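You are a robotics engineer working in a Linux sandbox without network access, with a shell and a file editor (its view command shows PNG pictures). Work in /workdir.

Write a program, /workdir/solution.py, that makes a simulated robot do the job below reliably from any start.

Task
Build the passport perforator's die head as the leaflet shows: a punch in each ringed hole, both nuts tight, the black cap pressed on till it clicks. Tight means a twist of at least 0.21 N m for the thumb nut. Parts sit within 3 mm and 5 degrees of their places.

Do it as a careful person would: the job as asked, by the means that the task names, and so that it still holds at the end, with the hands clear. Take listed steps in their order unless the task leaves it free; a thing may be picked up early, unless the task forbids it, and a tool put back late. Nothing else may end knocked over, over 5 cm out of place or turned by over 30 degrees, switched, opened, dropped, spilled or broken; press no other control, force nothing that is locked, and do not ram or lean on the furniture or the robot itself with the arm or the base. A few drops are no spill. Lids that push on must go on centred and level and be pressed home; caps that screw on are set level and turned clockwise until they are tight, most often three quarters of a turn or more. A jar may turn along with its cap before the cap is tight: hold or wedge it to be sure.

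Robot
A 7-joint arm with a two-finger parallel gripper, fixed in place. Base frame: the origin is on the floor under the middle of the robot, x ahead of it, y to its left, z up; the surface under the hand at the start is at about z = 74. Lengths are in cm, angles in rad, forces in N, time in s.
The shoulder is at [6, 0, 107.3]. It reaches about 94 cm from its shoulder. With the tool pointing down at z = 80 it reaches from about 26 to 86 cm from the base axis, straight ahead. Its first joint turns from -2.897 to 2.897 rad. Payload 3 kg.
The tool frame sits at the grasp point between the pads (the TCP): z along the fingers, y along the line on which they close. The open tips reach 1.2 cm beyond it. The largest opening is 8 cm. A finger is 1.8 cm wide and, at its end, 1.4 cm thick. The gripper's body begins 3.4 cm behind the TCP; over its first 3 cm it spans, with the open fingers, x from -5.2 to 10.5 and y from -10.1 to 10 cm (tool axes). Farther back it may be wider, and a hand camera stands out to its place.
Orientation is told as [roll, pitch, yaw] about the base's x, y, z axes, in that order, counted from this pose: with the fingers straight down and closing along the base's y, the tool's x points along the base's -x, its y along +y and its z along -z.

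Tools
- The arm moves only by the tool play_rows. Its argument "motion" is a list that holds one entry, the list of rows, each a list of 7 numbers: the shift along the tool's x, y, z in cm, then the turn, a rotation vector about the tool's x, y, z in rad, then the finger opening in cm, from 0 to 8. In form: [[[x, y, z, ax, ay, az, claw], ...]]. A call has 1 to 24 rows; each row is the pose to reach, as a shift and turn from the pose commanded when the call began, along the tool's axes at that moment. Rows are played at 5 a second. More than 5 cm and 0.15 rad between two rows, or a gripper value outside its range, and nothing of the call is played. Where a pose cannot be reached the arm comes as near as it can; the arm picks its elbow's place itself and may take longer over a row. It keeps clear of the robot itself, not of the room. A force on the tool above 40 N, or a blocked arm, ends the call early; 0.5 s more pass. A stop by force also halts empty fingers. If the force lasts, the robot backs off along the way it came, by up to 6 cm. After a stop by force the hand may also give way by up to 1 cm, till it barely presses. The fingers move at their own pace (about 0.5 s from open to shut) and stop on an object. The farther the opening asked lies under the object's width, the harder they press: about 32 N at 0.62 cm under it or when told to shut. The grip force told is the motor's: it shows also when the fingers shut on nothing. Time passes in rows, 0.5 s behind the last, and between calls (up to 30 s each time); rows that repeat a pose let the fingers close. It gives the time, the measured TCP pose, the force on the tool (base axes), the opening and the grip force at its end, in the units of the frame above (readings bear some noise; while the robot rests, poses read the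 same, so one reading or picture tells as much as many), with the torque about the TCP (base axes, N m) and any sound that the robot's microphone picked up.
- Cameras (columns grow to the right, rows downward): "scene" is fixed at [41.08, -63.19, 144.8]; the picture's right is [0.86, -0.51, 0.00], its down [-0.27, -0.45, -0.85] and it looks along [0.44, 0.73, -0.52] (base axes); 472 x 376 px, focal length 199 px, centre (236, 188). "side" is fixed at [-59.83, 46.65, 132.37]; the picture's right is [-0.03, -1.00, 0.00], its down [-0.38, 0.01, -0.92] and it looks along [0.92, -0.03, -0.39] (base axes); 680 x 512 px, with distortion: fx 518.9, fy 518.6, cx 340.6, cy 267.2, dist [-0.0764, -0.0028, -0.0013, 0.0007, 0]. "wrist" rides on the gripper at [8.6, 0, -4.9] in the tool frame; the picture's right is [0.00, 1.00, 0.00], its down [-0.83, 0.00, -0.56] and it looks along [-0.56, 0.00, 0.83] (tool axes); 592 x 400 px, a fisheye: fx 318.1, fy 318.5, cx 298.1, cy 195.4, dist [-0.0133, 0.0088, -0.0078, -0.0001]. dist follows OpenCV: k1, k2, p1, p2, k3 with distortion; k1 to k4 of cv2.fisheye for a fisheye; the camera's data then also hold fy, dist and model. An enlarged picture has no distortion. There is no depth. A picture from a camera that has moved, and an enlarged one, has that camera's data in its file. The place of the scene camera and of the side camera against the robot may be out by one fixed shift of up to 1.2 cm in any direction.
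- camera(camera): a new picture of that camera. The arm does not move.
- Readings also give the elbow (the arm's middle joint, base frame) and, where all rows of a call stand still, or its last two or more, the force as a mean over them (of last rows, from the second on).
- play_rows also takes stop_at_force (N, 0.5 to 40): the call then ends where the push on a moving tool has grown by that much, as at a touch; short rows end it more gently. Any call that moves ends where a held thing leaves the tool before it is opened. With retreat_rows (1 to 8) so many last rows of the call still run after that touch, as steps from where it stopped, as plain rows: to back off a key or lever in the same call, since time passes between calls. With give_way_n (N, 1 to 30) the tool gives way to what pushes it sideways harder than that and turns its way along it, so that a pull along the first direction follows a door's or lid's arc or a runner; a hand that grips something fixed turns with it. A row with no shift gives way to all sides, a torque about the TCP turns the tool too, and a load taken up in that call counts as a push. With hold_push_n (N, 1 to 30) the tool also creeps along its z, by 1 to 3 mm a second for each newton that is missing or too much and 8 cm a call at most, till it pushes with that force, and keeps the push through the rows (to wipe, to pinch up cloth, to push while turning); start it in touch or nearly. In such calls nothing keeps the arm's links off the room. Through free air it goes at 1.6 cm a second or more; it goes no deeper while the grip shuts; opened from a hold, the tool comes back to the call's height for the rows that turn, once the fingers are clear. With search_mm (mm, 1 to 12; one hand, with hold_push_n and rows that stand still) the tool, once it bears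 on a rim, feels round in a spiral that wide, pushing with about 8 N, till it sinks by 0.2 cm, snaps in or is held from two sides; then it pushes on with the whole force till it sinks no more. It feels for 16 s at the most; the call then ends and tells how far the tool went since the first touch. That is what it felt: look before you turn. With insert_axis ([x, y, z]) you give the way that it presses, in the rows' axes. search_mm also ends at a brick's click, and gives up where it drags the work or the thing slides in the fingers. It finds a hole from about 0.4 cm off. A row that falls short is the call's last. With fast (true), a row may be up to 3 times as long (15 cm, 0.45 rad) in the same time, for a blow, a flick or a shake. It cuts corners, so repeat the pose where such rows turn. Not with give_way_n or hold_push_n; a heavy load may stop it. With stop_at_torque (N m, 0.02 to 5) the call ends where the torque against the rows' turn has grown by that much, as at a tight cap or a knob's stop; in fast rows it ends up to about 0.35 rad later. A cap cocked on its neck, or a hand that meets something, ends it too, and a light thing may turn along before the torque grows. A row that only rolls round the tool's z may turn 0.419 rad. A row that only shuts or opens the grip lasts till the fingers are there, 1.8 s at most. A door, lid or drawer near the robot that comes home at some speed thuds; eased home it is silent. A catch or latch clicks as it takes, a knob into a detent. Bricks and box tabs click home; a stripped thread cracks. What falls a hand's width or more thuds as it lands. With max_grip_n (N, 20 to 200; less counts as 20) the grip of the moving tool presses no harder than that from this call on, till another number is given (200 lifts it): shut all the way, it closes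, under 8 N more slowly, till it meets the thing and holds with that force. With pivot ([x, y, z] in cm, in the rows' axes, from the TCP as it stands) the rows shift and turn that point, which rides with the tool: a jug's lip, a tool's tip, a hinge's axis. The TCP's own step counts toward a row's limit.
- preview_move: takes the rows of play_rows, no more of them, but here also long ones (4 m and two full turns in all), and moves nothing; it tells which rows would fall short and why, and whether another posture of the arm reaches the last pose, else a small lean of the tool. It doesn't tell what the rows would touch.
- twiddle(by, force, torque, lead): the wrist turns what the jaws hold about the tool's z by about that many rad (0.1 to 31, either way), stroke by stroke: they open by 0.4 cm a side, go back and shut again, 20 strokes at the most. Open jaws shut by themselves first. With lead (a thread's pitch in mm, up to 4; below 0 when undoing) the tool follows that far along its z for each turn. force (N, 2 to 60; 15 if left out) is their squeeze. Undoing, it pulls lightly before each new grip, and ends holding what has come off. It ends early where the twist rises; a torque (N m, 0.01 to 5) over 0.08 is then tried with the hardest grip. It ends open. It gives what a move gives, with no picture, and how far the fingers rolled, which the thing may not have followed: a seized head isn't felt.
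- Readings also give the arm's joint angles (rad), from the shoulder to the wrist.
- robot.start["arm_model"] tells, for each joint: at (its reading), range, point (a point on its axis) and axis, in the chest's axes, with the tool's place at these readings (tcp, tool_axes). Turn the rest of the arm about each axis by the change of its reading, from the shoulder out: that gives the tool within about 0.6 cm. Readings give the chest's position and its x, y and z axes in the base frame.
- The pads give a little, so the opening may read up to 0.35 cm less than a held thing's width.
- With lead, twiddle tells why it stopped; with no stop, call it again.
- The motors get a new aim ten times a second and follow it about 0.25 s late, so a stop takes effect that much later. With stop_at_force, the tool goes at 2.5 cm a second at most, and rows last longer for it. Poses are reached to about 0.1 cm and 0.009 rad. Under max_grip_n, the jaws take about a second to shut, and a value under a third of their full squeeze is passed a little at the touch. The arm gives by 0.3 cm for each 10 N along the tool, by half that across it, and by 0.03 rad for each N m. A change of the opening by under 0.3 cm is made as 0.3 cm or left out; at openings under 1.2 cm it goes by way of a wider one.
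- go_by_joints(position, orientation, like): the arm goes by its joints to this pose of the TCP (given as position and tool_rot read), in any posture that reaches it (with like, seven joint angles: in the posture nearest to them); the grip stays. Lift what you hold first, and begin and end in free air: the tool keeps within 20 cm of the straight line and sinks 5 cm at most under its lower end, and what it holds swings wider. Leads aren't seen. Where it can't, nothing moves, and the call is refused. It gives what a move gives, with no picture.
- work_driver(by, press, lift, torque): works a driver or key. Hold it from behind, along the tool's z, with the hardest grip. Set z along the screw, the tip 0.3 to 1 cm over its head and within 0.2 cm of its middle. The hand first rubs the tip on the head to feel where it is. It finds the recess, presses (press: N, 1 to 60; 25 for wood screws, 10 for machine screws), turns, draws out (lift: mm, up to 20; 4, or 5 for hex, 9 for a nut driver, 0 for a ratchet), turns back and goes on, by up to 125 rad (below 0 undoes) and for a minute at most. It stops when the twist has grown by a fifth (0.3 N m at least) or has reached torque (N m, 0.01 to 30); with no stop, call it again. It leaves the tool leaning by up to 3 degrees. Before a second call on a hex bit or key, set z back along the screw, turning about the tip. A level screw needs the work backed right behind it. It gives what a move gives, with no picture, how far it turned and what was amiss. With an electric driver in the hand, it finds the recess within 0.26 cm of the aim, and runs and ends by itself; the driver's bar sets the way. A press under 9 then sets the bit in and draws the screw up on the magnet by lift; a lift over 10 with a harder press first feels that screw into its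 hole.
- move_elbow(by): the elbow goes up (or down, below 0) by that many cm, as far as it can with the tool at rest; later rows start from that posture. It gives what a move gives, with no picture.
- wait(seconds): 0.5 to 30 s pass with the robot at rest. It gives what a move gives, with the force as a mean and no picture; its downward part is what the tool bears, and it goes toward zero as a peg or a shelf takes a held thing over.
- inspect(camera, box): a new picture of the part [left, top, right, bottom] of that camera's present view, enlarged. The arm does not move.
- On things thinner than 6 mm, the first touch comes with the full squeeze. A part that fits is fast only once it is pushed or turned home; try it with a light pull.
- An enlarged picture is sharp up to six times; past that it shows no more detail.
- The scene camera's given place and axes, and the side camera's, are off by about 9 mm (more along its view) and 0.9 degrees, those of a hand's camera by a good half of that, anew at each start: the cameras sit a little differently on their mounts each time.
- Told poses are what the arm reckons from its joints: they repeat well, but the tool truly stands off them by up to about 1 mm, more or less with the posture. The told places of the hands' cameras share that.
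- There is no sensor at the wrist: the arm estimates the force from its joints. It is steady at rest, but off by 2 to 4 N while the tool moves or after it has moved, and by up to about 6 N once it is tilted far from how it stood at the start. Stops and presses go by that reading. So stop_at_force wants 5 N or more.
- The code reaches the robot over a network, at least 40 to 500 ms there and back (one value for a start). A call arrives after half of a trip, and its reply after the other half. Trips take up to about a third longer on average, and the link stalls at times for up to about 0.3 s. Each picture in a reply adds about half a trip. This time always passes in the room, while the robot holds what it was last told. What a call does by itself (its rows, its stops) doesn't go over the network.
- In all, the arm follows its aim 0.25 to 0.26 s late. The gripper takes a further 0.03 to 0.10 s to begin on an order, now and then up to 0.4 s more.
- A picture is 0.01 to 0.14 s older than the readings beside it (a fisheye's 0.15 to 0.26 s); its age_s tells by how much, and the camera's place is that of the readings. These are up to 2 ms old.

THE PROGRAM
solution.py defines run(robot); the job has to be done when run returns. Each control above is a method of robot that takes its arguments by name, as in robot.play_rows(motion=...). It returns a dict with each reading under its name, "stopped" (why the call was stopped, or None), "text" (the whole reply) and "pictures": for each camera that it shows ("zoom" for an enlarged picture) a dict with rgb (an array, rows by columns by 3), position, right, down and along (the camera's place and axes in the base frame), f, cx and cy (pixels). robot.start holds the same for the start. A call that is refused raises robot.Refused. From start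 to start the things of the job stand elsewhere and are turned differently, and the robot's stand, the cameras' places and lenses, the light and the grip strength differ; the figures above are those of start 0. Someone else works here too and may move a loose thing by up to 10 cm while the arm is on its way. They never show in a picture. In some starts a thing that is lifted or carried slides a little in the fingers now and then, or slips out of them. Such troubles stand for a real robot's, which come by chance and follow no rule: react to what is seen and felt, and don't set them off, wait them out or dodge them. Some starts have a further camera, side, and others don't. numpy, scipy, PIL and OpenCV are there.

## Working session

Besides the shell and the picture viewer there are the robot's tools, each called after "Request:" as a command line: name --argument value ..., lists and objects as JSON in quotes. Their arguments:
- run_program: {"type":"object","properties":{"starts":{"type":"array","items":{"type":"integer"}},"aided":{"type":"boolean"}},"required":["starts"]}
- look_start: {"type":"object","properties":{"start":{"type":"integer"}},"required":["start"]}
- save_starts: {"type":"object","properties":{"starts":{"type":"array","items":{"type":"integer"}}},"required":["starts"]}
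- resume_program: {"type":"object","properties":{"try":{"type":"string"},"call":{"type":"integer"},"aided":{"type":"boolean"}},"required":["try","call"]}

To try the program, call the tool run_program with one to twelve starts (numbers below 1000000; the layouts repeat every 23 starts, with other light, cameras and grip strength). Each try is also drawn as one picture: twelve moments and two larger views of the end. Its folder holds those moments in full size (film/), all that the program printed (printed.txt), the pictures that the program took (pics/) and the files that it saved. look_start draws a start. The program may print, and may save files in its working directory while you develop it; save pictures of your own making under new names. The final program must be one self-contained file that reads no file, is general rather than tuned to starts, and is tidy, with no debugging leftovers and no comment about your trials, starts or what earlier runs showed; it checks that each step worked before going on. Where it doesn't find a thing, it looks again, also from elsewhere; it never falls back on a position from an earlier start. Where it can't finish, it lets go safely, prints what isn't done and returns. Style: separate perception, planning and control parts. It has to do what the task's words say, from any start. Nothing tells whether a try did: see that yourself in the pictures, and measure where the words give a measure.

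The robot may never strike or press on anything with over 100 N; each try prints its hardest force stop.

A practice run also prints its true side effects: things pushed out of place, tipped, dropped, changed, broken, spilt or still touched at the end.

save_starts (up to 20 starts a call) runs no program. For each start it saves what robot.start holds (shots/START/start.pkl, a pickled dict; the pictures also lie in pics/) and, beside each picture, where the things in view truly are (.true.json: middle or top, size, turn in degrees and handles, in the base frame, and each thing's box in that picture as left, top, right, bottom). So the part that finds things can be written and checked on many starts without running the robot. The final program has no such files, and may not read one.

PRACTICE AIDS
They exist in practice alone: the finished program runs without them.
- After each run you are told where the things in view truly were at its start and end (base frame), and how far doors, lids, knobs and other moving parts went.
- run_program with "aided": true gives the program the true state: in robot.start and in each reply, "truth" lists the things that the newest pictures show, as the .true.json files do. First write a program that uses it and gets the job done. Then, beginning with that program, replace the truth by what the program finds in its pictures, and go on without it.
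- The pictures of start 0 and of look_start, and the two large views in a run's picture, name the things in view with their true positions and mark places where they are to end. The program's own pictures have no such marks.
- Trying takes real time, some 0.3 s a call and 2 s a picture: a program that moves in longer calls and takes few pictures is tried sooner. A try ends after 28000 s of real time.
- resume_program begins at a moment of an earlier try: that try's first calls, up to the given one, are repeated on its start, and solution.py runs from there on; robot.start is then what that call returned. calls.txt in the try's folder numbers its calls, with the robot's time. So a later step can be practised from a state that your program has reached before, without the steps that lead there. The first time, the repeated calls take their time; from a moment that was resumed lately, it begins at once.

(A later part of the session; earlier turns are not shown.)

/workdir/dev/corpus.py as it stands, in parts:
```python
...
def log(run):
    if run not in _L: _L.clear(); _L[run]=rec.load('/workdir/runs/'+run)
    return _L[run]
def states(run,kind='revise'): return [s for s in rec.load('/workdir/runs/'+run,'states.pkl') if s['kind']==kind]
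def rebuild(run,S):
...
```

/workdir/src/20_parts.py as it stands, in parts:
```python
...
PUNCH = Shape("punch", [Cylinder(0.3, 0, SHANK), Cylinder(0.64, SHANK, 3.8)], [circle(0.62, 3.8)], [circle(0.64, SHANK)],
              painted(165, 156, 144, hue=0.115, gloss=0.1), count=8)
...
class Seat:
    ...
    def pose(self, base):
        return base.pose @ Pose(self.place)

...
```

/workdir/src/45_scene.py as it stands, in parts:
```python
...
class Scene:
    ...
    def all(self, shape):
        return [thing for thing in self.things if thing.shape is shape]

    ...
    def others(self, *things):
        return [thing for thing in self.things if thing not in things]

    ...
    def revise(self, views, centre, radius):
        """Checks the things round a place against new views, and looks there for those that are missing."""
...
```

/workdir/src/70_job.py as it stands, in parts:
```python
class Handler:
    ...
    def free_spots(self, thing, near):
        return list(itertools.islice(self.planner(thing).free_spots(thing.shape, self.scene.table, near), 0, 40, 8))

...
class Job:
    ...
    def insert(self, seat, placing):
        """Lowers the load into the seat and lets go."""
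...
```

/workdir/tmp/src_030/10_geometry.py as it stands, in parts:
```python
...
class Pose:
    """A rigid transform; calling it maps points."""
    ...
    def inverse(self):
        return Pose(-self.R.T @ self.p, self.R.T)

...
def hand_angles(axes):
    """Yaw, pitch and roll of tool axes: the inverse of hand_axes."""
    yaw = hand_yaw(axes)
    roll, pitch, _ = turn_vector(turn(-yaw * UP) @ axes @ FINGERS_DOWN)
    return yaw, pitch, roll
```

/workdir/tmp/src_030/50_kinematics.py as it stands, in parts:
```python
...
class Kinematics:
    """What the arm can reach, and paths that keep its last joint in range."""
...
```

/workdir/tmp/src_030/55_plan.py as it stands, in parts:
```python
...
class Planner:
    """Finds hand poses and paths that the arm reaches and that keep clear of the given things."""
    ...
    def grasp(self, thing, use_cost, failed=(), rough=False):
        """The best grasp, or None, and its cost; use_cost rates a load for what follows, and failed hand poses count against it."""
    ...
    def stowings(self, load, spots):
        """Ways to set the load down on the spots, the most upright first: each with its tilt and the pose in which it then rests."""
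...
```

```bash
cd /workdir; cat src/70_job.py
```

```text
class Handler:
    """Looks round, travels, picks parts up and sets them down."""

    SURVEY_HEIGHT = TABLE + 30.5
    SURVEY_RINGS = ((42, 0.0, 0.25), (58, -1.5, 0.35), (68, -3.0, 0.45))
    SURVEY_STEP = 0.37

    def __init__(self, robot):
        self.arm = Arm(robot)
        self.eye = Eye(robot, self.arm)
        self.kinematics = Kinematics(robot.start)
        self.scene = Scene()
        self.middle_bearing = self.kinematics.bearing(self.arm.aim.p)
        self.failed_grasps, self.suspects, self.searches = [], [], 0

    def planner(self, *but):
        return Planner(self.kinematics, self.scene.others(*but), self.arm.aim)

    def go(self, pose, claw=None):
        """Travels to a pose, clear of all things, and keeps the elbow up."""
        claw = self.arm.claw if claw is None else claw
        for _ in range(3):
            path = self.planner().route(pose, max(claw, self.arm.gap), self.arm.load)
            if path is None:
                raise Mishap("there is no free way")
            arrived = self.arm.play(path + [pose], claw)
            if self.arm.stopped:
                raise Mishap(f"the arm was stopped on its way ({self.arm.stopped})", self.arm.pose.p)
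            self.lift_elbow(0.45 if arrived else 0.1)
            if arrived:
                return
        raise Mishap("the arm doesn't get there")

    def lift_elbow(self, slack):
        """Brings the arm back to its elbow-up posture, from high enough for the hand's dip on the way."""
        here = self.arm.aim
        joints = self.kinematics.solve(here)
        if joints is None or abs(joints - self.arm.joints).max() < slack:
            return
        lift = self.planner().headroom(self.arm.joints, joints, self.arm.gap, self.arm.load)
        if lift == 0:
            self.arm.swing(here, joints)
        elif lift and self.kinematics.solve(here.raised(lift)) is not None:
            self.arm.move(here.raised(lift))
            self.arm.swing(here.raised(lift), joints)
            self.arm.move(here)

    def lookout(self, pose, points, shifts):
        """The pose, shifted as little as needed for the camera to see the points past the load."""
        planner, load = self.planner(), self.arm.load

        def cost(tool):
            room = planner.room(tool, self.arm.gap, load, 1.0)
            shown = Outlook(tool, self.arm.gap, self.eye.mount, load).shows(points).mean()
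            return planner.strain(tool) + 0.05 * tool.distance(pose) - 3 * shown - 5 * room

        return min((pose.shifted(shift) for shift in shifts), key=cost)

    def ring_views(self, ring, bearings):
        """Views from high up along an arc round the shoulder, from the nearer end on."""
        radius, spin, pitch = ring
        here = self.kinematics.bearing(self.arm.aim.p)
        views = []
        for bearing in sorted((b for b in bearings if abs(b) < 2.5), reverse=here > np.mean(bearings)):
            pose = self.kinematics.from_polar(radius, bearing, self.SURVEY_HEIGHT, spin, pitch)
            if self.arm.swing(pose, self.kinematics.solve(pose)):
                views.append(self.eye.view())
        return views

    def survey(self):
        """Finds with a first sweep which way the things on the table lie, then each of them."""
        swept = self.middle_bearing + self.SURVEY_STEP * np.arange(-2, 3)
        views = self.ring_views(self.SURVEY_RINGS[0], swept)
        spots = [spot for spot in calibrate(self.eye.mount, views) if abs(spot[2] - TABLE - 12) < 16 and 35 < np.hypot(*spot[:2]) < 100]
        if len(spots) > 10:
            self.middle_bearing = np.percentile([self.kinematics.bearing(spot) for spot in spots], (5, 95)).mean()
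        bearings = self.middle_bearing + self.SURVEY_STEP * np.arange(-2.5, 3)
        further = [b for b in bearings if abs(swept - b).min() > 0.6 * self.SURVEY_STEP]
        views += self.ring_views(self.SURVEY_RINGS[0], further) if further else []
        for ring in self.SURVEY_RINGS[1:]:
            views += self.ring_views(ring, bearings)
        corners = np.array([self.kinematics.from_polar(radius, self.middle_bearing + bearing, 0, 0).p[:2]
                            for radius in (24, 100) for bearing in np.linspace(-1.3, 1.3, 9)])
        self.scene.survey(views, corners.min(0), corners.max(0))

    def look_round(self, centre, radius=16.0):
        """Looks at a place from several sides and brings the scene up to date there."""
        centre = np.array([*centre[:2], TABLE + 1])
        views = []
        for pose in self.planner().viewpoints(centre, 1.7 * radius, 8.0):
            if self.arm.load:
                pose = self.lookout(pose, centre + circle(radius / 2, 0)[0], circle(12, 0, count=8)[0].tolist() + [0 * UP])
            self.go(pose, None if self.arm.load else 8.0)
            views.append(self.eye.view())
        if views:
            self.scene.revise(views, centre, radius)

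    def search_table(self):
        """Looks over the whole table for what is missing, each time from other places."""
        self.searches += 1
        bearings = self.middle_bearing + self.SURVEY_STEP * (np.arange(-3, 3) + 0.38 * self.searches % 1)
        self.go(self.kinematics.from_polar(50, self.kinematics.bearing(self.arm.aim.p), self.SURVEY_HEIGHT, -1.0, 0.3), 8.0)
        views = [view for ring in self.SURVEY_RINGS for view in self.ring_views(ring, bearings)]
        self.scene.revise(views, self.kinematics.from_polar(45, self.middle_bearing, TABLE, 0).p, 55)

    def check_place(self, target):
        """Makes sure by a view from here that the target, and the things round it, are still in their places."""
        views = [self.eye.view()]
        neighbours = [thing for thing in self.scene.near(target.middle, 14)
                      if thing not in (target, *self.suspects) and self.scene.in_sight(thing, views)]
        gone = [thing for thing in neighbours if not self.scene.still_there(thing, views)]
        self.suspects += gone
        if target.shape.round and target.pose.tilt > 0.05:
            views.append(self.eye.close_up(target.middle, 3.5))
        if gone or not self.scene.track(target, views, usual_doubt(target.shape, target.pose) / 2):
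            raise Mishap(f"things have moved round the {target.shape.name}", target.middle)

    def pick(self, thing, use_cost, rough=False):
        """Takes a thing up; False if there is no way to grasp it."""
        seen_from = None
        for _ in range(4):
            grasp, _ = self.planner(thing).grasp(thing, use_cost, self.failed_grasps, rough)
            if grasp is None:
                return False
            hover = grasp.tool.raised(Planner.HOVER)
            if seen_from and seen_from.distance(hover) < 2.5 and seen_from.angle(hover) < 0.6:
                break
            self.failed_grasps.append(grasp.tool)
            self.go(hover, grasp.width + FINGER_ROOM)
            self.failed_grasps.pop()
            self.check_place(thing)
            seen_from = hover
        self.failed_grasps.append(grasp.tool)
        self.take(thing, grasp)
        self.failed_grasps.pop()
        self.arm.move(hover)
        return True

    def take(self, thing, grasp):
        """Comes down round a thing from just above, and shuts the fingers on it."""
        hover = grasp.tool.raised(Planner.HOVER)
        self.arm.move(hover, grasp.width + FINGER_ROOM)
        if not self.arm.descend(grasp.tool.raised(-0.05 * (grasp.width == PLATE_WIDTH)), 0.5):
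            raise Mishap(f"the fingers didn't get down round the {thing.shape.name}", thing.middle)
        self.arm.set_fingers(0.0)
        if not grasp.fits(self.arm.gap):
            raise Mishap(f"the fingers didn't shut on the {thing.shape.name}", thing.middle)
        self.arm.load = Load(thing, self.arm.pose.inverse() @ thing.pose, min(grasp.width, self.arm.gap + 0.4))
        self.scene.take(thing)

    def drag_free(self, plate):
        """Drags a plate away from what it leans on or lies against, if there is a way, and looks where it is then."""
        way = self.planner(plate).dragging(plate, self.scene.table)
        if way is None:
            raise Mishap(f"the {plate.shape.name} can't be grasped", plate.middle)
        tool, shift = way
        self.go(tool.raised(Planner.HOVER), 0.0)
        self.arm.feel(tool.raised(-1.0), 0.25)
        self.arm.wipe(shift, 14)
        self.arm.move(self.arm.aim.raised(Planner.HOVER))
        self.look_round(plate.middle + shift)

    def track_load(self, views):
        """Finds from views how the load sits in the fingers; False if it doesn't show there."""
        load, tool = self.arm.load, self.arm.pose
        square = squeezed(load.grip, load.thing.shape)
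        guesses = [(square, (0.12, 0.03, 0.12, 0.01, 0.04, 0.01)), (load.grip, (0.12, 0.05, 0.12, 0.03, 0.04, 0.01)),
                   (square, (0.4, 0.04, 0.4, 0.03, 0.2, 0.03))]
        if load.thing.shape is NUT:
            guesses.append((square @ Pose(2 * UP, turn((np.pi, 0, 0))), guesses[0][1]))
        matcher = Matcher(load.thing.shape, views, self.scene.things, tool.R, tool.R @ (0.4 * UP - square.p))
        pose, rating = matcher.best([matcher.fit(tool @ grip, doubt)[0] for grip, doubt in guesses])
        if rating > LEAST_RATING:
            load.grip = tool.inverse() @ pose
        return rating > LEAST_RATING

    def release(self, rise):
        """Lets go of the load where it is and draws the hand up."""
        load, self.arm.load = self.arm.load, None
        load.thing.pose = self.arm.pose @ load.grip
        self.scene.put(load.thing)
        self.arm.set_fingers(load.width + FINGER_ROOM)
        self.arm.move(self.arm.aim.raised(rise))

    def free_spots(self, thing, near):
        return list(itertools.islice(self.planner(thing).free_spots(thing.shape, self.scene.table, near), 0, 40, 8))

    def stowing_cost(self, thing):
        """A function that rates a load of this thing by how upright it can be set down."""
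        planner, spots = self.planner(thing), self.free_spots(thing, thing.middle)[:1]
        return lambda load: next((3 * tilt for tilt, *_ in planner.stowings(load, spots)), np.inf)

    def set_aside(self, use_cost=None):
        """Puts the load on a free spot of the table, if it can be so that a grasp for its use is then possible."""
        load, planner = self.arm.load, self.planner()
        self.track_load([self.eye.view()])
        ways = list(itertools.islice(planner.stowings(load, self.free_spots(load.thing, self.arm.pose.p)), 12))
        if not ways:
            raise Mishap(f"there is no free spot for the {load.thing.shape.name}")
        handy = (way for way in ways if use_cost and planner.grasp(Thing(load.thing.shape, way[2]), use_cost)[0])
        _, placing, rest = next(handy, ways[0])
        tool = (placing.goal @ load.grip.inverse()).raised(placing.drop)
        self.go(tool.raised(Planner.HOVER))
        self.arm.descend(tool, 0.3)
        self.release(Planner.HOVER)
        load.thing.pose = rest

    def let_go(self):
        """Sets the load on a free spot or, failing that, on whatever is under it."""
        try:
            self.set_aside()
        except Mishap:
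            if self.arm.load and not self.arm.lost_load():
                height = self.planner().height(self.arm.pose, self.arm.gap, self.arm.load)
                self.arm.descend(self.arm.aim.raised(0.1 - height))
                self.release(Planner.HOVER)

    def get_clear(self):
        """Lets go of what isn't a load, and lifts the hand out from between the things."""
        if self.arm.lost_load():
            self.arm.load, self.scene.held = None, []
        if not self.arm.load and self.arm.claw == 0:
            self.arm.set_fingers(min(8.0, self.arm.gap + FINGER_ROOM))
        low = self.planner().height(self.arm.pose, self.arm.gap, self.arm.load)
        self.arm.play(straight(self.arm.aim, self.arm.aim.raised(np.clip(POST_TOP + 1.5 - low, 0.5, 10))))

    def recover(self, place):
        """Gets the hand clear after a mishap, and looks ever more widely for what has changed."""
        place = self.arm.pose.p if self.arm.lost_load() else place
        self.get_clear()
        if place is not None:
            self.look_round(place)
        if self.scene.parts_missing() and not self.arm.load:
            self.look_round(self.scene.stack()[0].pose.p, 12.0)
        if self.scene.parts_missing() and not self.arm.load:
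            self.search_table()


class Job:
    """Builds the die head step by step."""

    PITCH = 0.125
    NUT_GRIP = 30
    TRIES = 8

    def __init__(self, robot):
        self.hand = Handler(robot)
        self.arm, self.eye, self.scene = self.hand.arm, self.hand.eye, self.hand.scene
        self.refused = robot.Refused

    def steps(self):
        """The leaflet's steps in their order: what is done, and how."""
        seats = [(f"seat a {seat.shape.name}", partial(self.fill, seat)) for seat in SEATS]
        nuts = [(f"{verb} a thumb nut", partial(action, k))
                for verb, action in (("run down", self.run_down), ("tighten", self.tighten)) for k in range(len(POSTS))]
        return [("find the parts", self.find_parts), *seats[:-1], *nuts, seats[-1], ("press the cap home", self.press_cap)]

    def run(self):
        steps = self.steps()
        try:
            while steps:
                self.persist(steps[0][1])
                steps.pop(0)
        except (Mishap, self.refused) as trouble:
            left = Counter(name for name, _ in steps)
            print(f"Stopped, as {trouble.args[0]}. Not done:", ", ".join(f"{name} ({count}x)" for name, count in left.items()))
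        else:
            print("The die head is built.")
        self.stand_clear()

    def persist(self, step):
        """Tries a step till it works, with a recovery after each mishap."""
        trouble = None
        for _ in range(self.TRIES):
            try:
                if trouble:
                    self.hand.recover(trouble.place)
                return step()
            except Mishap as mishap:
                trouble = mishap
        raise trouble

    def stand_clear(self):
        """Puts down what the hand still holds and lifts it away."""
        try:
            self.hand.get_clear()
            if self.arm.load:
                self.hand.let_go()
            self.arm.move(self.arm.aim.raised(np.clip(TABLE + 22 - self.arm.aim.p[2], 0, 12)))
        except (Mishap, self.refused) as trouble:
            print(f"The hand isn't clear, as {trouble.args[0]}.")

    def find_parts(self):
        self.hand.survey()
        if not self.scene.all(SHOE):
            raise Mishap("the die shoe isn't in sight")

    def base(self, shape):
        return next(thing for thing in self.scene.stack() if thing.shape is shape)

    def placing(self, seat, planner, load, turns=36):
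        return planner.placing(load, alike(seat.pose(self.base(seat.base)), seat.shape, turns), seat.entry, seat.drop)

    def seat_cost(self, seat, planner):
        """A function that rates a load for the seat."""
        return lambda load: self.placing(seat, planner, load, 12)[1]

    def fetch(self, seat):
        """Takes up a part for the seat, first one that has landed on the stack; False if room had to be made for it first."""
        parts = sorted(self.scene.loose(seat.shape), key=lambda part: -self.hand.kinematics.polar(part.pose)[0])
        if not parts:
            raise Mishap(f"no loose {seat.shape.name} is in sight")
        strays = [part for part in parts if part.middle[2] > TABLE + 2.5]
        if self.pick_any(strays, seat):
            return True
        if any(map(self.make_room, strays)):
            return False
        if self.pick_any([part for part in parts if part not in strays], seat):
            return True
        if seat.shape.round:
            raise Mishap(f"the {seat.shape.name} can't be grasped", parts[0].middle)
        self.hand.drag_free(parts[0])
        return False

    def make_room(self, stray):
        """Takes out the seated punch that is nearest to a stray part and sets it aside; False if there is none to take."""
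        def gap(punch):
            return np.linalg.norm(stray.cloud() - punch.pose(UP * PUNCH.height), axis=1).min()

        for punch in sorted(self.scene.seated_punches(), key=gap):
            if gap(punch) < 3.0 and self.hand.pick(punch, self.hand.stowing_cost(punch)):
                self.hand.set_aside()
                return True
        return False

    def pick_any(self, parts, seat):
        """Takes up one of the parts with a grasp that suits the seat, or else with one that lets it be set down more handily."""
        return (any(self.hand.pick(part, self.seat_cost(seat, self.hand.planner(part))) for part in parts)
                or any(self.hand.pick(part, self.hand.stowing_cost(part), rough=True) for part in parts))

    def filled(self, seat):
        """Whether a part is in the seat; one that has fallen into it counts."""
        parts = [thing for thing in self.scene.things if seat.holds(thing, self.base(seat.base))]
        self.scene.seated += [part for part in parts if part not in self.scene.seated]
        return bool(parts)

    def fill(self, last):
        """Puts a part on a seat, and first a punch into each hole before it that has lost its own."""
        seats = [seat for seat in SEATS[:SEATS.index(last)] if seat.shape is PUNCH] + [last]
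        for _ in range(16):
            filled = [seat for seat in SEATS if (seat in seats or seat.shape is last.shape) and self.filled(seat)]
            empty = [seat for seat in seats if seat not in filled]
            if not empty:
                return
            if self.arm.load and self.arm.load.thing.shape is not empty[0].shape:
                self.hand.set_aside()
            if self.arm.load or self.fetch(empty[0]):
                self.deliver(empty[0])
        raise Mishap(f"no grasp of the {last.shape.name} suits its seat")

    def deliver(self, seat):
        """Puts the load on the seat or, if it can't go there as it is held, sets it down for a better grasp."""
        part, placing = self.arm.load.thing, self.arm.load.misses < 2 and self.sight(seat)
        if placing:
            self.insert(seat, placing)
            self.confirm(seat, part)
        else:
            self.hand.set_aside(self.seat_cost(seat, self.hand.planner()))

    def sight(self, seat):
        """Brings the load over the seat and measures both; gives the placing, or None if the grasp doesn't suit."""
        load, base = self.arm.load, self.base(seat.base)
        for _ in range(3):
            placing, _ = self.placing(seat, self.hand.planner(), load)
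            if placing is None:
                return None
            hover = (placing.goal @ load.grip.inverse()).raised(seat.entry + 1.6)
            self.hand.go(hover if seat.shape.round else self.plate_lookout(hover))
            on_base = base.pose.inverse() @ placing.goal
            views = [self.eye.view()]
            if seat.shape.round:
                views.append(self.eye.close_up(seat.pose(base).p + (seat.entry + 1.6) * UP, 3.2))
            if not self.hand.track_load(views):
                load.misses += 1
                raise Mishap(f"the {seat.shape.name} doesn't show in the fingers")
            if not self.scene.track_stack(views, base):
                raise Mishap("the stack isn't in its place", base.middle)
            if not self.scene.check_punches(views):
                self.hand.set_aside()
                raise Mishap("a punch has come out of its hole", base.middle)
            placing, _ = self.hand.planner().placing(load, [base.pose @ on_base], seat.entry, seat.drop)
            if placing and (placing.goal @ load.grip.inverse()).angle(hover) < 0.15:
                return placing
        return None

    def plate_lookout(self, hover):
        """A pose near the hover from which the plate hides neither the posts nor the punches."""
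        shoe = self.base(SHOE).pose
        posts = [shoe(circle(0.7, z, x)[0]) for x in POSTS for z in (POST_TOP - 1, POST_TOP)]
        heads = [punch.pose(circle(0.7, SHANK)[0]) for punch in self.scene.seated_punches()]
        shifts = [side * reach * shoe.R[:, 1] for side in (-1, 1) for reach in (4.5, 6, 7.5, 9, 10.5)]
        return self.hand.lookout(hover, np.vstack(posts + heads), shifts)

    def insert(self, seat, placing):
        """Lowers the load into the seat and lets go."""
        tool = placing.goal @ self.arm.load.grip.inverse()
        self.arm.move(tool.raised(seat.entry + 1.6))
        self.arm.line_up(tool.raised(seat.entry + 0.3))
        for reach in (0.18, 0.18, 0.35, 0):
            self.arm.feel(Pose((*self.arm.aim.p[:2], tool.p[2] + max(placing.drop, 0.05)), self.arm.aim.R), 0.25)
            if self.arm.pose.p[2] - tool.p[2] - placing.drop < 0.3:
                return self.hand.release(max(4.0, seat.entry - placing.drop))
            if reach:
                self.arm.wiggle(reach)
        self.arm.load.misses += 1
        raise Mishap(f"the {seat.shape.name} doesn't go home")

    def confirm(self, seat, part):
        """Checks by a view that the part has come to rest in its seat."""
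        base = self.base(seat.base)
        part.pose = min(alike(seat.pose(base), part.shape), key=part.pose.angle)
        self.scene.seated.append(part)
        views = [self.eye.view()]
        self.scene.track_stack(views)
        pose = self.scene.locate(part, views, (0.04, 0.04, 0.3, 0.01, 0.01, 0.005))
        if pose is None or pose.distance(part.pose) > 0.35:
            self.scene.seated.remove(part)
            raise Mishap(f"the {part.shape.name} isn't in its seat", base.middle)
        if not self.scene.check_punches(views):
            raise Mishap("a punch has come out of its hole", base.middle)

    def nut(self, number):
        return [thing for thing in self.scene.seated if thing.shape is NUT][number]

    def over_nut(self, nut, spin, rise=0.0):
        return Pose(nut.pose.p + (1.55 + rise) * UP, hand_axes(self.hand.kinematics.bearing(nut.pose.p) - spin))

    def gauge(self, nut):
        """Looks at a nut from above it; tells how far it has yet to go down."""
        self.hand.go(self.over_nut(nut, self.hand.kinematics.spin(self.arm.aim), 4.0), 3.8)
        views = [self.eye.view(), self.eye.close_up(nut.middle, 3.0)]
        plate = self.base(BACKING_PLATE)
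        if not self.scene.track_stack(views) or not self.scene.track(nut, views, (0.02, 0.02, 0.25, 0, 0, 0)):
            raise Mishap("the thumb nut doesn't show on its post", nut.middle)
        return plate.pose.inverse()(nut.pose.p)[2] - 0.6

    def strokes(self, nut, angle):
        """Turns a nut clockwise by the angle, stroke by stroke, following it down."""
        kinematics = self.hand.kinematics
        offset = self.arm.joints[6] - kinematics.spin(self.arm.pose)
        low, high = kinematics.low[6] - offset + 0.25, kinematics.high[6] - offset - 0.25
        count = int(angle / (high - low)) + 1
        stroke = angle / count
        low = np.clip(kinematics.spin(self.arm.aim), low, high - stroke)
        self.hand.go(self.over_nut(nut, low, 3.0), 3.8)
        if not self.arm.descend(self.over_nut(nut, low)):
            raise Mishap("the fingers didn't get down round the thumb nut")
        spins = np.linspace(low, low + stroke, int(stroke / 0.4) + 2)
        for number in range(count):
            if number:
                self.arm.play([self.over_nut(nut, spin) for spin in spins[::-1]], 3.8)
            sink = (spins - low) * self.PITCH / (2 * np.pi)
            path = [self.over_nut(nut, spin, -depth) for spin, depth in zip(spins, sink)]
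            if not self.arm.play(path, 0.0, max_grip_n=self.NUT_GRIP):
                raise Mishap(f"turning the thumb nut was stopped ({self.arm.stopped})")
            nut.pose = nut.pose.raised(-sink[-1])
        self.arm.set_fingers(3.8)

    def run_down(self, number):
        """Screws a nut down to just over the plate, so that neither nut tips the plate."""
        nut = self.nut(number)
        for _ in range(3):
            height = self.gauge(nut)
            if height < 0.22:
                return
            self.strokes(nut, (height - 0.08) / self.PITCH * 2 * np.pi)
        raise Mishap("the thumb nut doesn't run down")

    def tighten(self, number):
        """Turns a nut till the twist has risen, then once more with the full grip."""
        nut = self.nut(number)
        self.gauge(nut)
        if not self.arm.descend(self.over_nut(nut, self.hand.kinematics.spin(self.arm.aim))):
            raise Mishap("the fingers didn't get down round the thumb nut")
        for _ in range(2):
            self.arm.twiddle(by=12.0, lead=10 * self.PITCH, torque=0.26)
            if self.arm.stopped:
                break
        self.gauge(nut)
        self.strokes(nut, 2.0)
        if self.gauge(nut) > 0.25:
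            raise Mishap("the thumb nut isn't down on the plate")

    def press_cap(self):
        """Presses on the cap with the shut fingers, ever harder till it clicks."""
        cap = self.base(CAP)
        spin = self.hand.kinematics.spin(self.arm.aim)
        top = Pose(cap.pose.p + (CAP.height + 1.2) * UP, hand_axes(self.hand.kinematics.bearing(cap.pose.p) - spin))
        self.hand.go(top.raised(2.5), 0.0)
        self.arm.sounds.clear()
        for force in (20, 28, 36):
            self.arm.move(top.raised(0.5))
            self.arm.feel(top.raised(-1.6), 0.1, force)
            if self.arm.sounds:
                break
        self.arm.move(top.raised(4.0))
        if not self.arm.sounds:
            raise Mishap("the cap doesn't click")


def run(robot):
    Job(robot).run()
```

```bash
cd /workdir; cat tmp/c8.py; echo ------; cat tmp/p7.py; echo -----; cat dev/corpus.py; echo ----; cat dev/lib.py; echo; cat tmp/t10.py; cat dev/sum.sh
```

```text
"revise at given states: RUN:n"
import sys; sys.path.insert(0,'/workdir/dev')
from corpus import *
G={}; _ac=Scene.accept
def ac(self,shape,rated):
    G['out']+=[(r,Thing(shape,p)) for p,r in rated]; _ac(self,shape,rated)
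Scene.accept=ac
for a in sys.argv[1:]:
    run,n=a.split(':'); S=next(s for s in states(run) if s['n']==int(n)); sc,V,T,m=rebuild(run,S); G['out']=[]; old=list(sc.things); t0=time.time(); sc.revise(V,S['centre'],S['radius'])
    f=lambda t:'%s t%.1f z%.1f e%s'%(t.shape.name,t.pose.tilt,t.middle[2]-74,'?' if err(t,T) is None else '%.1f'%np.linalg.norm(err(t,T)))
    print(a,'%.0fs'%(time.time()-t0),'new',[f(t) for t in sc.things if t not in old],'missing',[s.name for s in sc.missing()],'| top',['%.2f %s'%(r,f(t)) for r,t in sorted(G['out'],key=lambda x:-x[0])[:5]])
------
"plans for the fallen parts after revise states: RUN:n (the state after call n)"
import sys; sys.path.insert(0,'/workdir/dev')
from corpus import *
for a in sys.argv[1:]:
    run,n=a.split(':'); S=next(s for s in rec.load('/workdir/runs/'+run,'states.pkl') if s['n']>=int(n) and s['kind']=='revise'); sc,V,T,m=rebuild(run,S); sc.revise(V,S['centre'],S['radius']); k=Kinematics(log(run)[0][2]); aim=Pose(*S['aim'])
    for th in [t for t in sc.things if t not in sc.seated and t.shape.paint and t.pose.tilt>.3]:
        t0=time.time(); P=Planner(k,sc.others(th),aim); spots=list(itertools.islice(P.free_spots(th.shape,sc.table,th.middle),0,40,8))
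        g,c=P.grasp(th,lambda L:next((3*r for r,*_ in P.stowings(L,spots[:1])),np.inf),(),True); sh=sc.stack()[0].pose
        o=g and 'w%.1f rough%d c%.1f yaw%.2f p%.2f part in tool %s'%(g.width,g.rough,c,wrap(hand_yaw(g.tool.R)-sh.yaw),hand_angles(g.tool.R)[1],g.tool.inverse()(th.middle).round(1))
        if not g and not th.shape.round: w=P.dragging(th,sc.table); o=w and 'drag %s %s shift %s'%(sh.inverse()(w[0].p),np.round(hand_angles(w[0].R),2),sh.R.T@w[1])
        print(a,th.shape.name,sh.inverse()(th.middle).round(1),(sh.R.T@th.pose.R[:,2]).round(1),'->',o,'%.0fs'%(time.time()-t0),flush=True)
-----
"revise states of earlier tries as offline cases"
from lib import *
_L={}
def log(run):
    if run not in _L: _L.clear(); _L[run]=rec.load('/workdir/runs/'+run)
    return _L[run]
def states(run,kind='revise'): return [s for s in rec.load('/workdir/runs/'+run,'states.pkl') if s['kind']==kind]
def rebuild(run,S):
    L=log(run); m=Mount(toolpose(L[0][2]),rec.unpack(L[1][2])['pictures']['wrist']); m.pose=Pose(*S['mount'][:2]); m.balance=S['mount'][2]
    sc=Scene(); sc.things=load_things(S['things']); sc.seated=[sc.things[i] for i in S['seated']]; sc.table=TableTop.__new__(TableTop); vars(sc.table).update(S['table'])
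    if 'cloud' not in S['table']:
        g=np.stack(np.meshgrid(*[np.arange(a,b,.4) for a,b in zip(sc.table.low,sc.table.high)]),-1).reshape(-1,2); g=g[(g@sc.table.outline[:,:2].T+sc.table.outline[:,2]).max(1)<0]; g=np.vstack([g[ConvexHull(g).vertices],g[::11]]); sc.table.cloud=np.c_[g,np.full(len(g),TABLE)]
    load=None
    if S['load']: t,p,R,w=S['load']; load=Load(load_things([t])[0],Pose(p,R),w); sc.held=[load.thing]
    V=[]; T=[]
    for c in S.get('views',[]):
        last=[r for n,kw,r,t in L[:c] if 'position' in r][-1]; V.append(View(list(rec.unpack(L[c][2])['pictures'].values())[0],toolpose(last),last['finger_gap'],m,load))
        for x in L[c][2].get('truth') or []:
            if not any(y['name']==x['name'] and np.linalg.norm(np.subtract(y['centre'],x['centre']))<.3 for y in T): T.append(x)
    return sc,V,T,m
def unknown(sc,T):
    "true things that the scene doesn't have"
    return [x for x in T if x['name'] in NAME and NAME[x['name']] is not SHOE and not any(np.linalg.norm(t.middle-x['centre'])<.6 for t in sc.all(NAME[x['name']]))]
----
"dev: the program's modules plus helpers"
import sys,glob,time,pickle; sys.path.insert(0,'/workdir/dev')
from data import *
for _f in sorted(glob.glob('/workdir/src/[1-9]*.py')): exec(compile(open(_f).read(),_f,'exec'))
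np.set_printoptions(precision=3,suppress=True,linewidth=200)
def toolpose(r): return Pose(r['position'],Rotation.from_euler('xyz',r['tool_rot']).as_matrix()@FINGERS_DOWN)
def survey(s,cal=True):
    st,S,T=shots(rundir(s)); m=Mount(toolpose(st),st['pictures']['wrist']); V=[View(p,toolpose(r),r['finger_gap'],m) for p,r in S]; spots=None
    if cal:
        f='/workdir/tmp/cal%d.pkl'%s
        try: p,R,spots=pickle.load(open(f,'rb')); m.pose=Pose(p,R)
        except FileNotFoundError: spots=calibrate(m,V[:24]); pickle.dump((m.pose.p,m.pose.R,spots),open(f,'wb'))
    return st,V,T,m,spots
NAME={'die shoe':SHOE,'die plate':DIE_PLATE,'punch holder':HOLDER,'backing plate':BACKING_PLATE,'die punch':PUNCH,'urethane spring':SPRING,'thumb nut':NUT,'strike cap':CAP,'punch block':BLOCK,'die plate rest':REST}
def err(t,T):
    mid=t.pose(UP*(4.5 if t.shape is SHOE else t.shape.height/2)); c=[mid-x['centre'] for x in T if NAME.get(x['name']) is t.shape]
    return min(c,key=np.linalg.norm) if c else None
def dump_things(L): return [(t.shape.name,t.pose.p,t.pose.R) for t in L]
def load_things(L):
    S={s.name:s for s in list(NAME.values())+[LEAFLET]}; return [Thing(S[n],Pose(p,R)) for n,p,R in L]
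def scene(s):
    st,V,T,m,spots=survey(s); L,p,R,b=pickle.load(open('/workdir/tmp/scene%d.pkl'%s,'rb')); m.pose=Pose(p,R); m.balance=b
    return st,V,T,m,load_things(L)
def draw(view,things,scale=2,box=None,col=(255,0,255)):
    im=cv2.resize(view.rgb,None,fx=scale,fy=scale,interpolation=cv2.INTER_CUBIC)
    for t in things:
        S=Sighting(view,t.shape,t.pose,[o for o in things if o is not t])
        for u in (S.pixels+.5)*scale-.5: cv2.circle(im,(int(u[0]*16),int(u[1]*16)),12,col,-1,cv2.LINE_AA,4)
    if box is not None:
        c,h=box; u=((view.pixels(np.array(c,float))+.5)*scale).astype(int); h=int(h*scale); im=cv2.copyMakeBorder(im,h,h,h,h,cv2.BORDER_CONSTANT)[max(0,u[1]):u[1]+2*h,max(0,u[0]):u[0]+2*h]
    return Image.fromarray(im)
def best_view(V,c):
    c=np.array(c,float); return min((v for v in V if v.lens.covers(v.pixels(c),60) and v.shows(c[None])[0]),key=lambda v:np.linalg.norm(v.camera.p-c))

"survey of saved views; writes tmp/scene{s}.pkl"
import sys; sys.path.insert(0,'/workdir/dev')
from lib import *
cv2.setNumThreads(1)
for s in map(int,sys.argv[1:]):
    st,V,T,m,spots=survey(s); W=V[:24]; t0=time.time(); S=Scene(); S.survey(W,(-25,-65),(115,110)); K=S.things
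    ins=min(S.table.inset(np.array(x['centre'])) for x in T if x['name'] in NAME)
    print('==',s,len(K),'%.0fs'%(time.time()-t0),'inset %.1f'%ins,'missing',[x.name for x in S.missing()],*['%s(%s t%.2f)'%(t.shape.name,'?' if e is None else '%.1f'%np.linalg.norm(e),t.pose.tilt) for t in K if t.shape not in(LEAFLET,) and ((e:=err(t,T)) is not None and np.linalg.norm(e)>.3 or t.shape.round and t.pose.tilt>.01)],flush=True)
    pickle.dump((dump_things(K),m.pose.p,m.pose.R,m.balance),open('tmp/scene%d.pkl'%s,'wb'))
#!/bin/bash
# sum.sh prefix [width]: the notable lines of each try
for r in /workdir/runs/$1*; do echo "== $(basename $r) $(tail -n2 $r/printed.txt | cut -c1-110 | tr '\n' ' ')"; grep -E "MISHAP|DROP|revised|truth \[|set_aside|search_table|find_stack" $r/trace.txt | grep -v "on purpose" | sed -e 's/  */ /g' -e 's/\[ /[/g' -e 's/ \]/]/g' -e 's/ | missing \[\]//' -e 's/revised: gone | //' -e 's/^ *\([0-9]*\) [0-9.]* /\1 /' | cut -c1-${2:-170}; done
```

```bash
cd /workdir; export OMP_NUM_THREADS=1 OPENBLAS_NUM_THREADS=1; timeout 500 python tmp/c8.py 030_start38:257 030_start38:211
```

```text
030_start38:257 19s new ['punch t0.0 z-0.9 e?'] missing [] | top ['0.57 punch t0.0 z-0.9 e?', '0.17 punch t3.1 z1.9 e?', '0.09 punch t1.5 z0.5 e?', '0.07 punch t1.5 z0.5 e?', '0.06 punch t1.5 z0.5 e?']
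030_start38:211 4s new [] missing ['punch'] | top ['0.16 punch t0.0 z1.9 e?', '0.11 punch t0.0 z1.9 e?', '0.05 punch t0.0 z1.9 e?', '0.02 punch t0.0 z1.9 e?', '0.01 punch t3.1 z1.9 e?']
```

```bash
cd /workdir; export OMP_NUM_THREADS=1 OPENBLAS_NUM_THREADS=1; cat > tmp/p8.py <<'E'
"grasp of a head-only punch, and of seated punches"
import sys; sys.path.insert(0,'/workdir/dev')
from corpus import *
run='030_start38'; S=next(s for s in states(run) if s['n']==257); sc,V,T,m=rebuild(run,S); sc.revise(V,S['centre'],S['radius']); k=Kinematics(log(run)[0][2]); aim=Pose(*S['aim'])
for th in sc.all(PUNCH):
    t0=time.time(); P=Planner(k,sc.others(th),aim); spots=list(itertools.islice(P.free_spots(th.shape,sc.table,th.middle),0,40,8))
    g,c=P.grasp(th,lambda L:next((3*r for r,*_ in P.stowings(L,spots[:1])),np.inf))
    print(th.pose.p,th in sc.seated,g and 'w%.1f c%.1f %s part in tool %s'%(g.width,c,np.round(hand_angles(g.tool.R),2),g.tool.inverse()(th.middle).round(1)),'%.0fs'%(time.time()-t0),flush=True)
E
timeout 550 python tmp/p8.py; tail -n 5 runs/030_start38/printed.txt; ls runs/030_start38
```

```text
[57.593 22.5   74.   ] False w1.3 c0.4 [3.14 0.   0.  ] part in tool [0.  0.  1.8] 0s
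[64.662  1.855 74.   ] False w1.3 c0.4 [3.14 0.   0.  ] part in tool [0.  0.  1.8] 0s
[52.134 17.846 74.   ] False w1.3 c0.4 [-2.62  0.    0.  ] part in tool [0.  0.  1.8] 0s
[51.378 32.757 77.023] True w1.3 c1.6 [ 2.16 -0.   -0.  ] part in tool [ 0.  -0.   2.5] 0s
[48.48 30.62 77.01] True w1.3 c1.6 [ 2.16 -0.   -0.  ] part in tool [-0.  -0.   2.5] 0s
[48.682 33.378 77.02 ] True w1.3 c1.6 [ 2.16 -0.   -0.  ] part in tool [-0.  -0.   2.5] 0s
[48.885 36.137 77.031] True w1.3 c1.5 [-2.29  0.   -0.  ] part in tool [0.  0.  2.5] 0s
[63.84  32.693 71.2  ] False w1.3 c1.2 [1.05 0.   0.  ] part in tool [0.  0.  2.2] 0s
Stopped, as no loose punch is in sight. Not done: seat a punch (1x), seat a backing plate (1x), seat a thumb nut (2x), run down a thumb nut (2x), tighten a thumb nut (2x), seat a cap (1x), press the cap home (1x)
calls 660 sim 1233 real 1482 cpu 286 drops 0 MB 242
calls.txt
film
film.png
fits.pkl
log.pkl
pics
printed.txt
solution.py
states.pkl
trace.txt
```

```bash
cd /workdir; export OMP_NUM_THREADS=1 OPENBLAS_NUM_THREADS=1; (timeout 280 python tmp/t10.py 0 3 8 & timeout 280 python tmp/t10.py 12 17 21; wait)
```

```text
== 12 20 39s inset 3.4 missing []
== 0 20 41s inset 5.9 missing []
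== 17 20 39s inset 9.8 missing []
== 3 20 40s inset 11.9 missing [] plate rest(1.2 t0.00)
== 21 20 42s inset 4.8 missing []
== 8 20 43s inset 9.3 missing []
```

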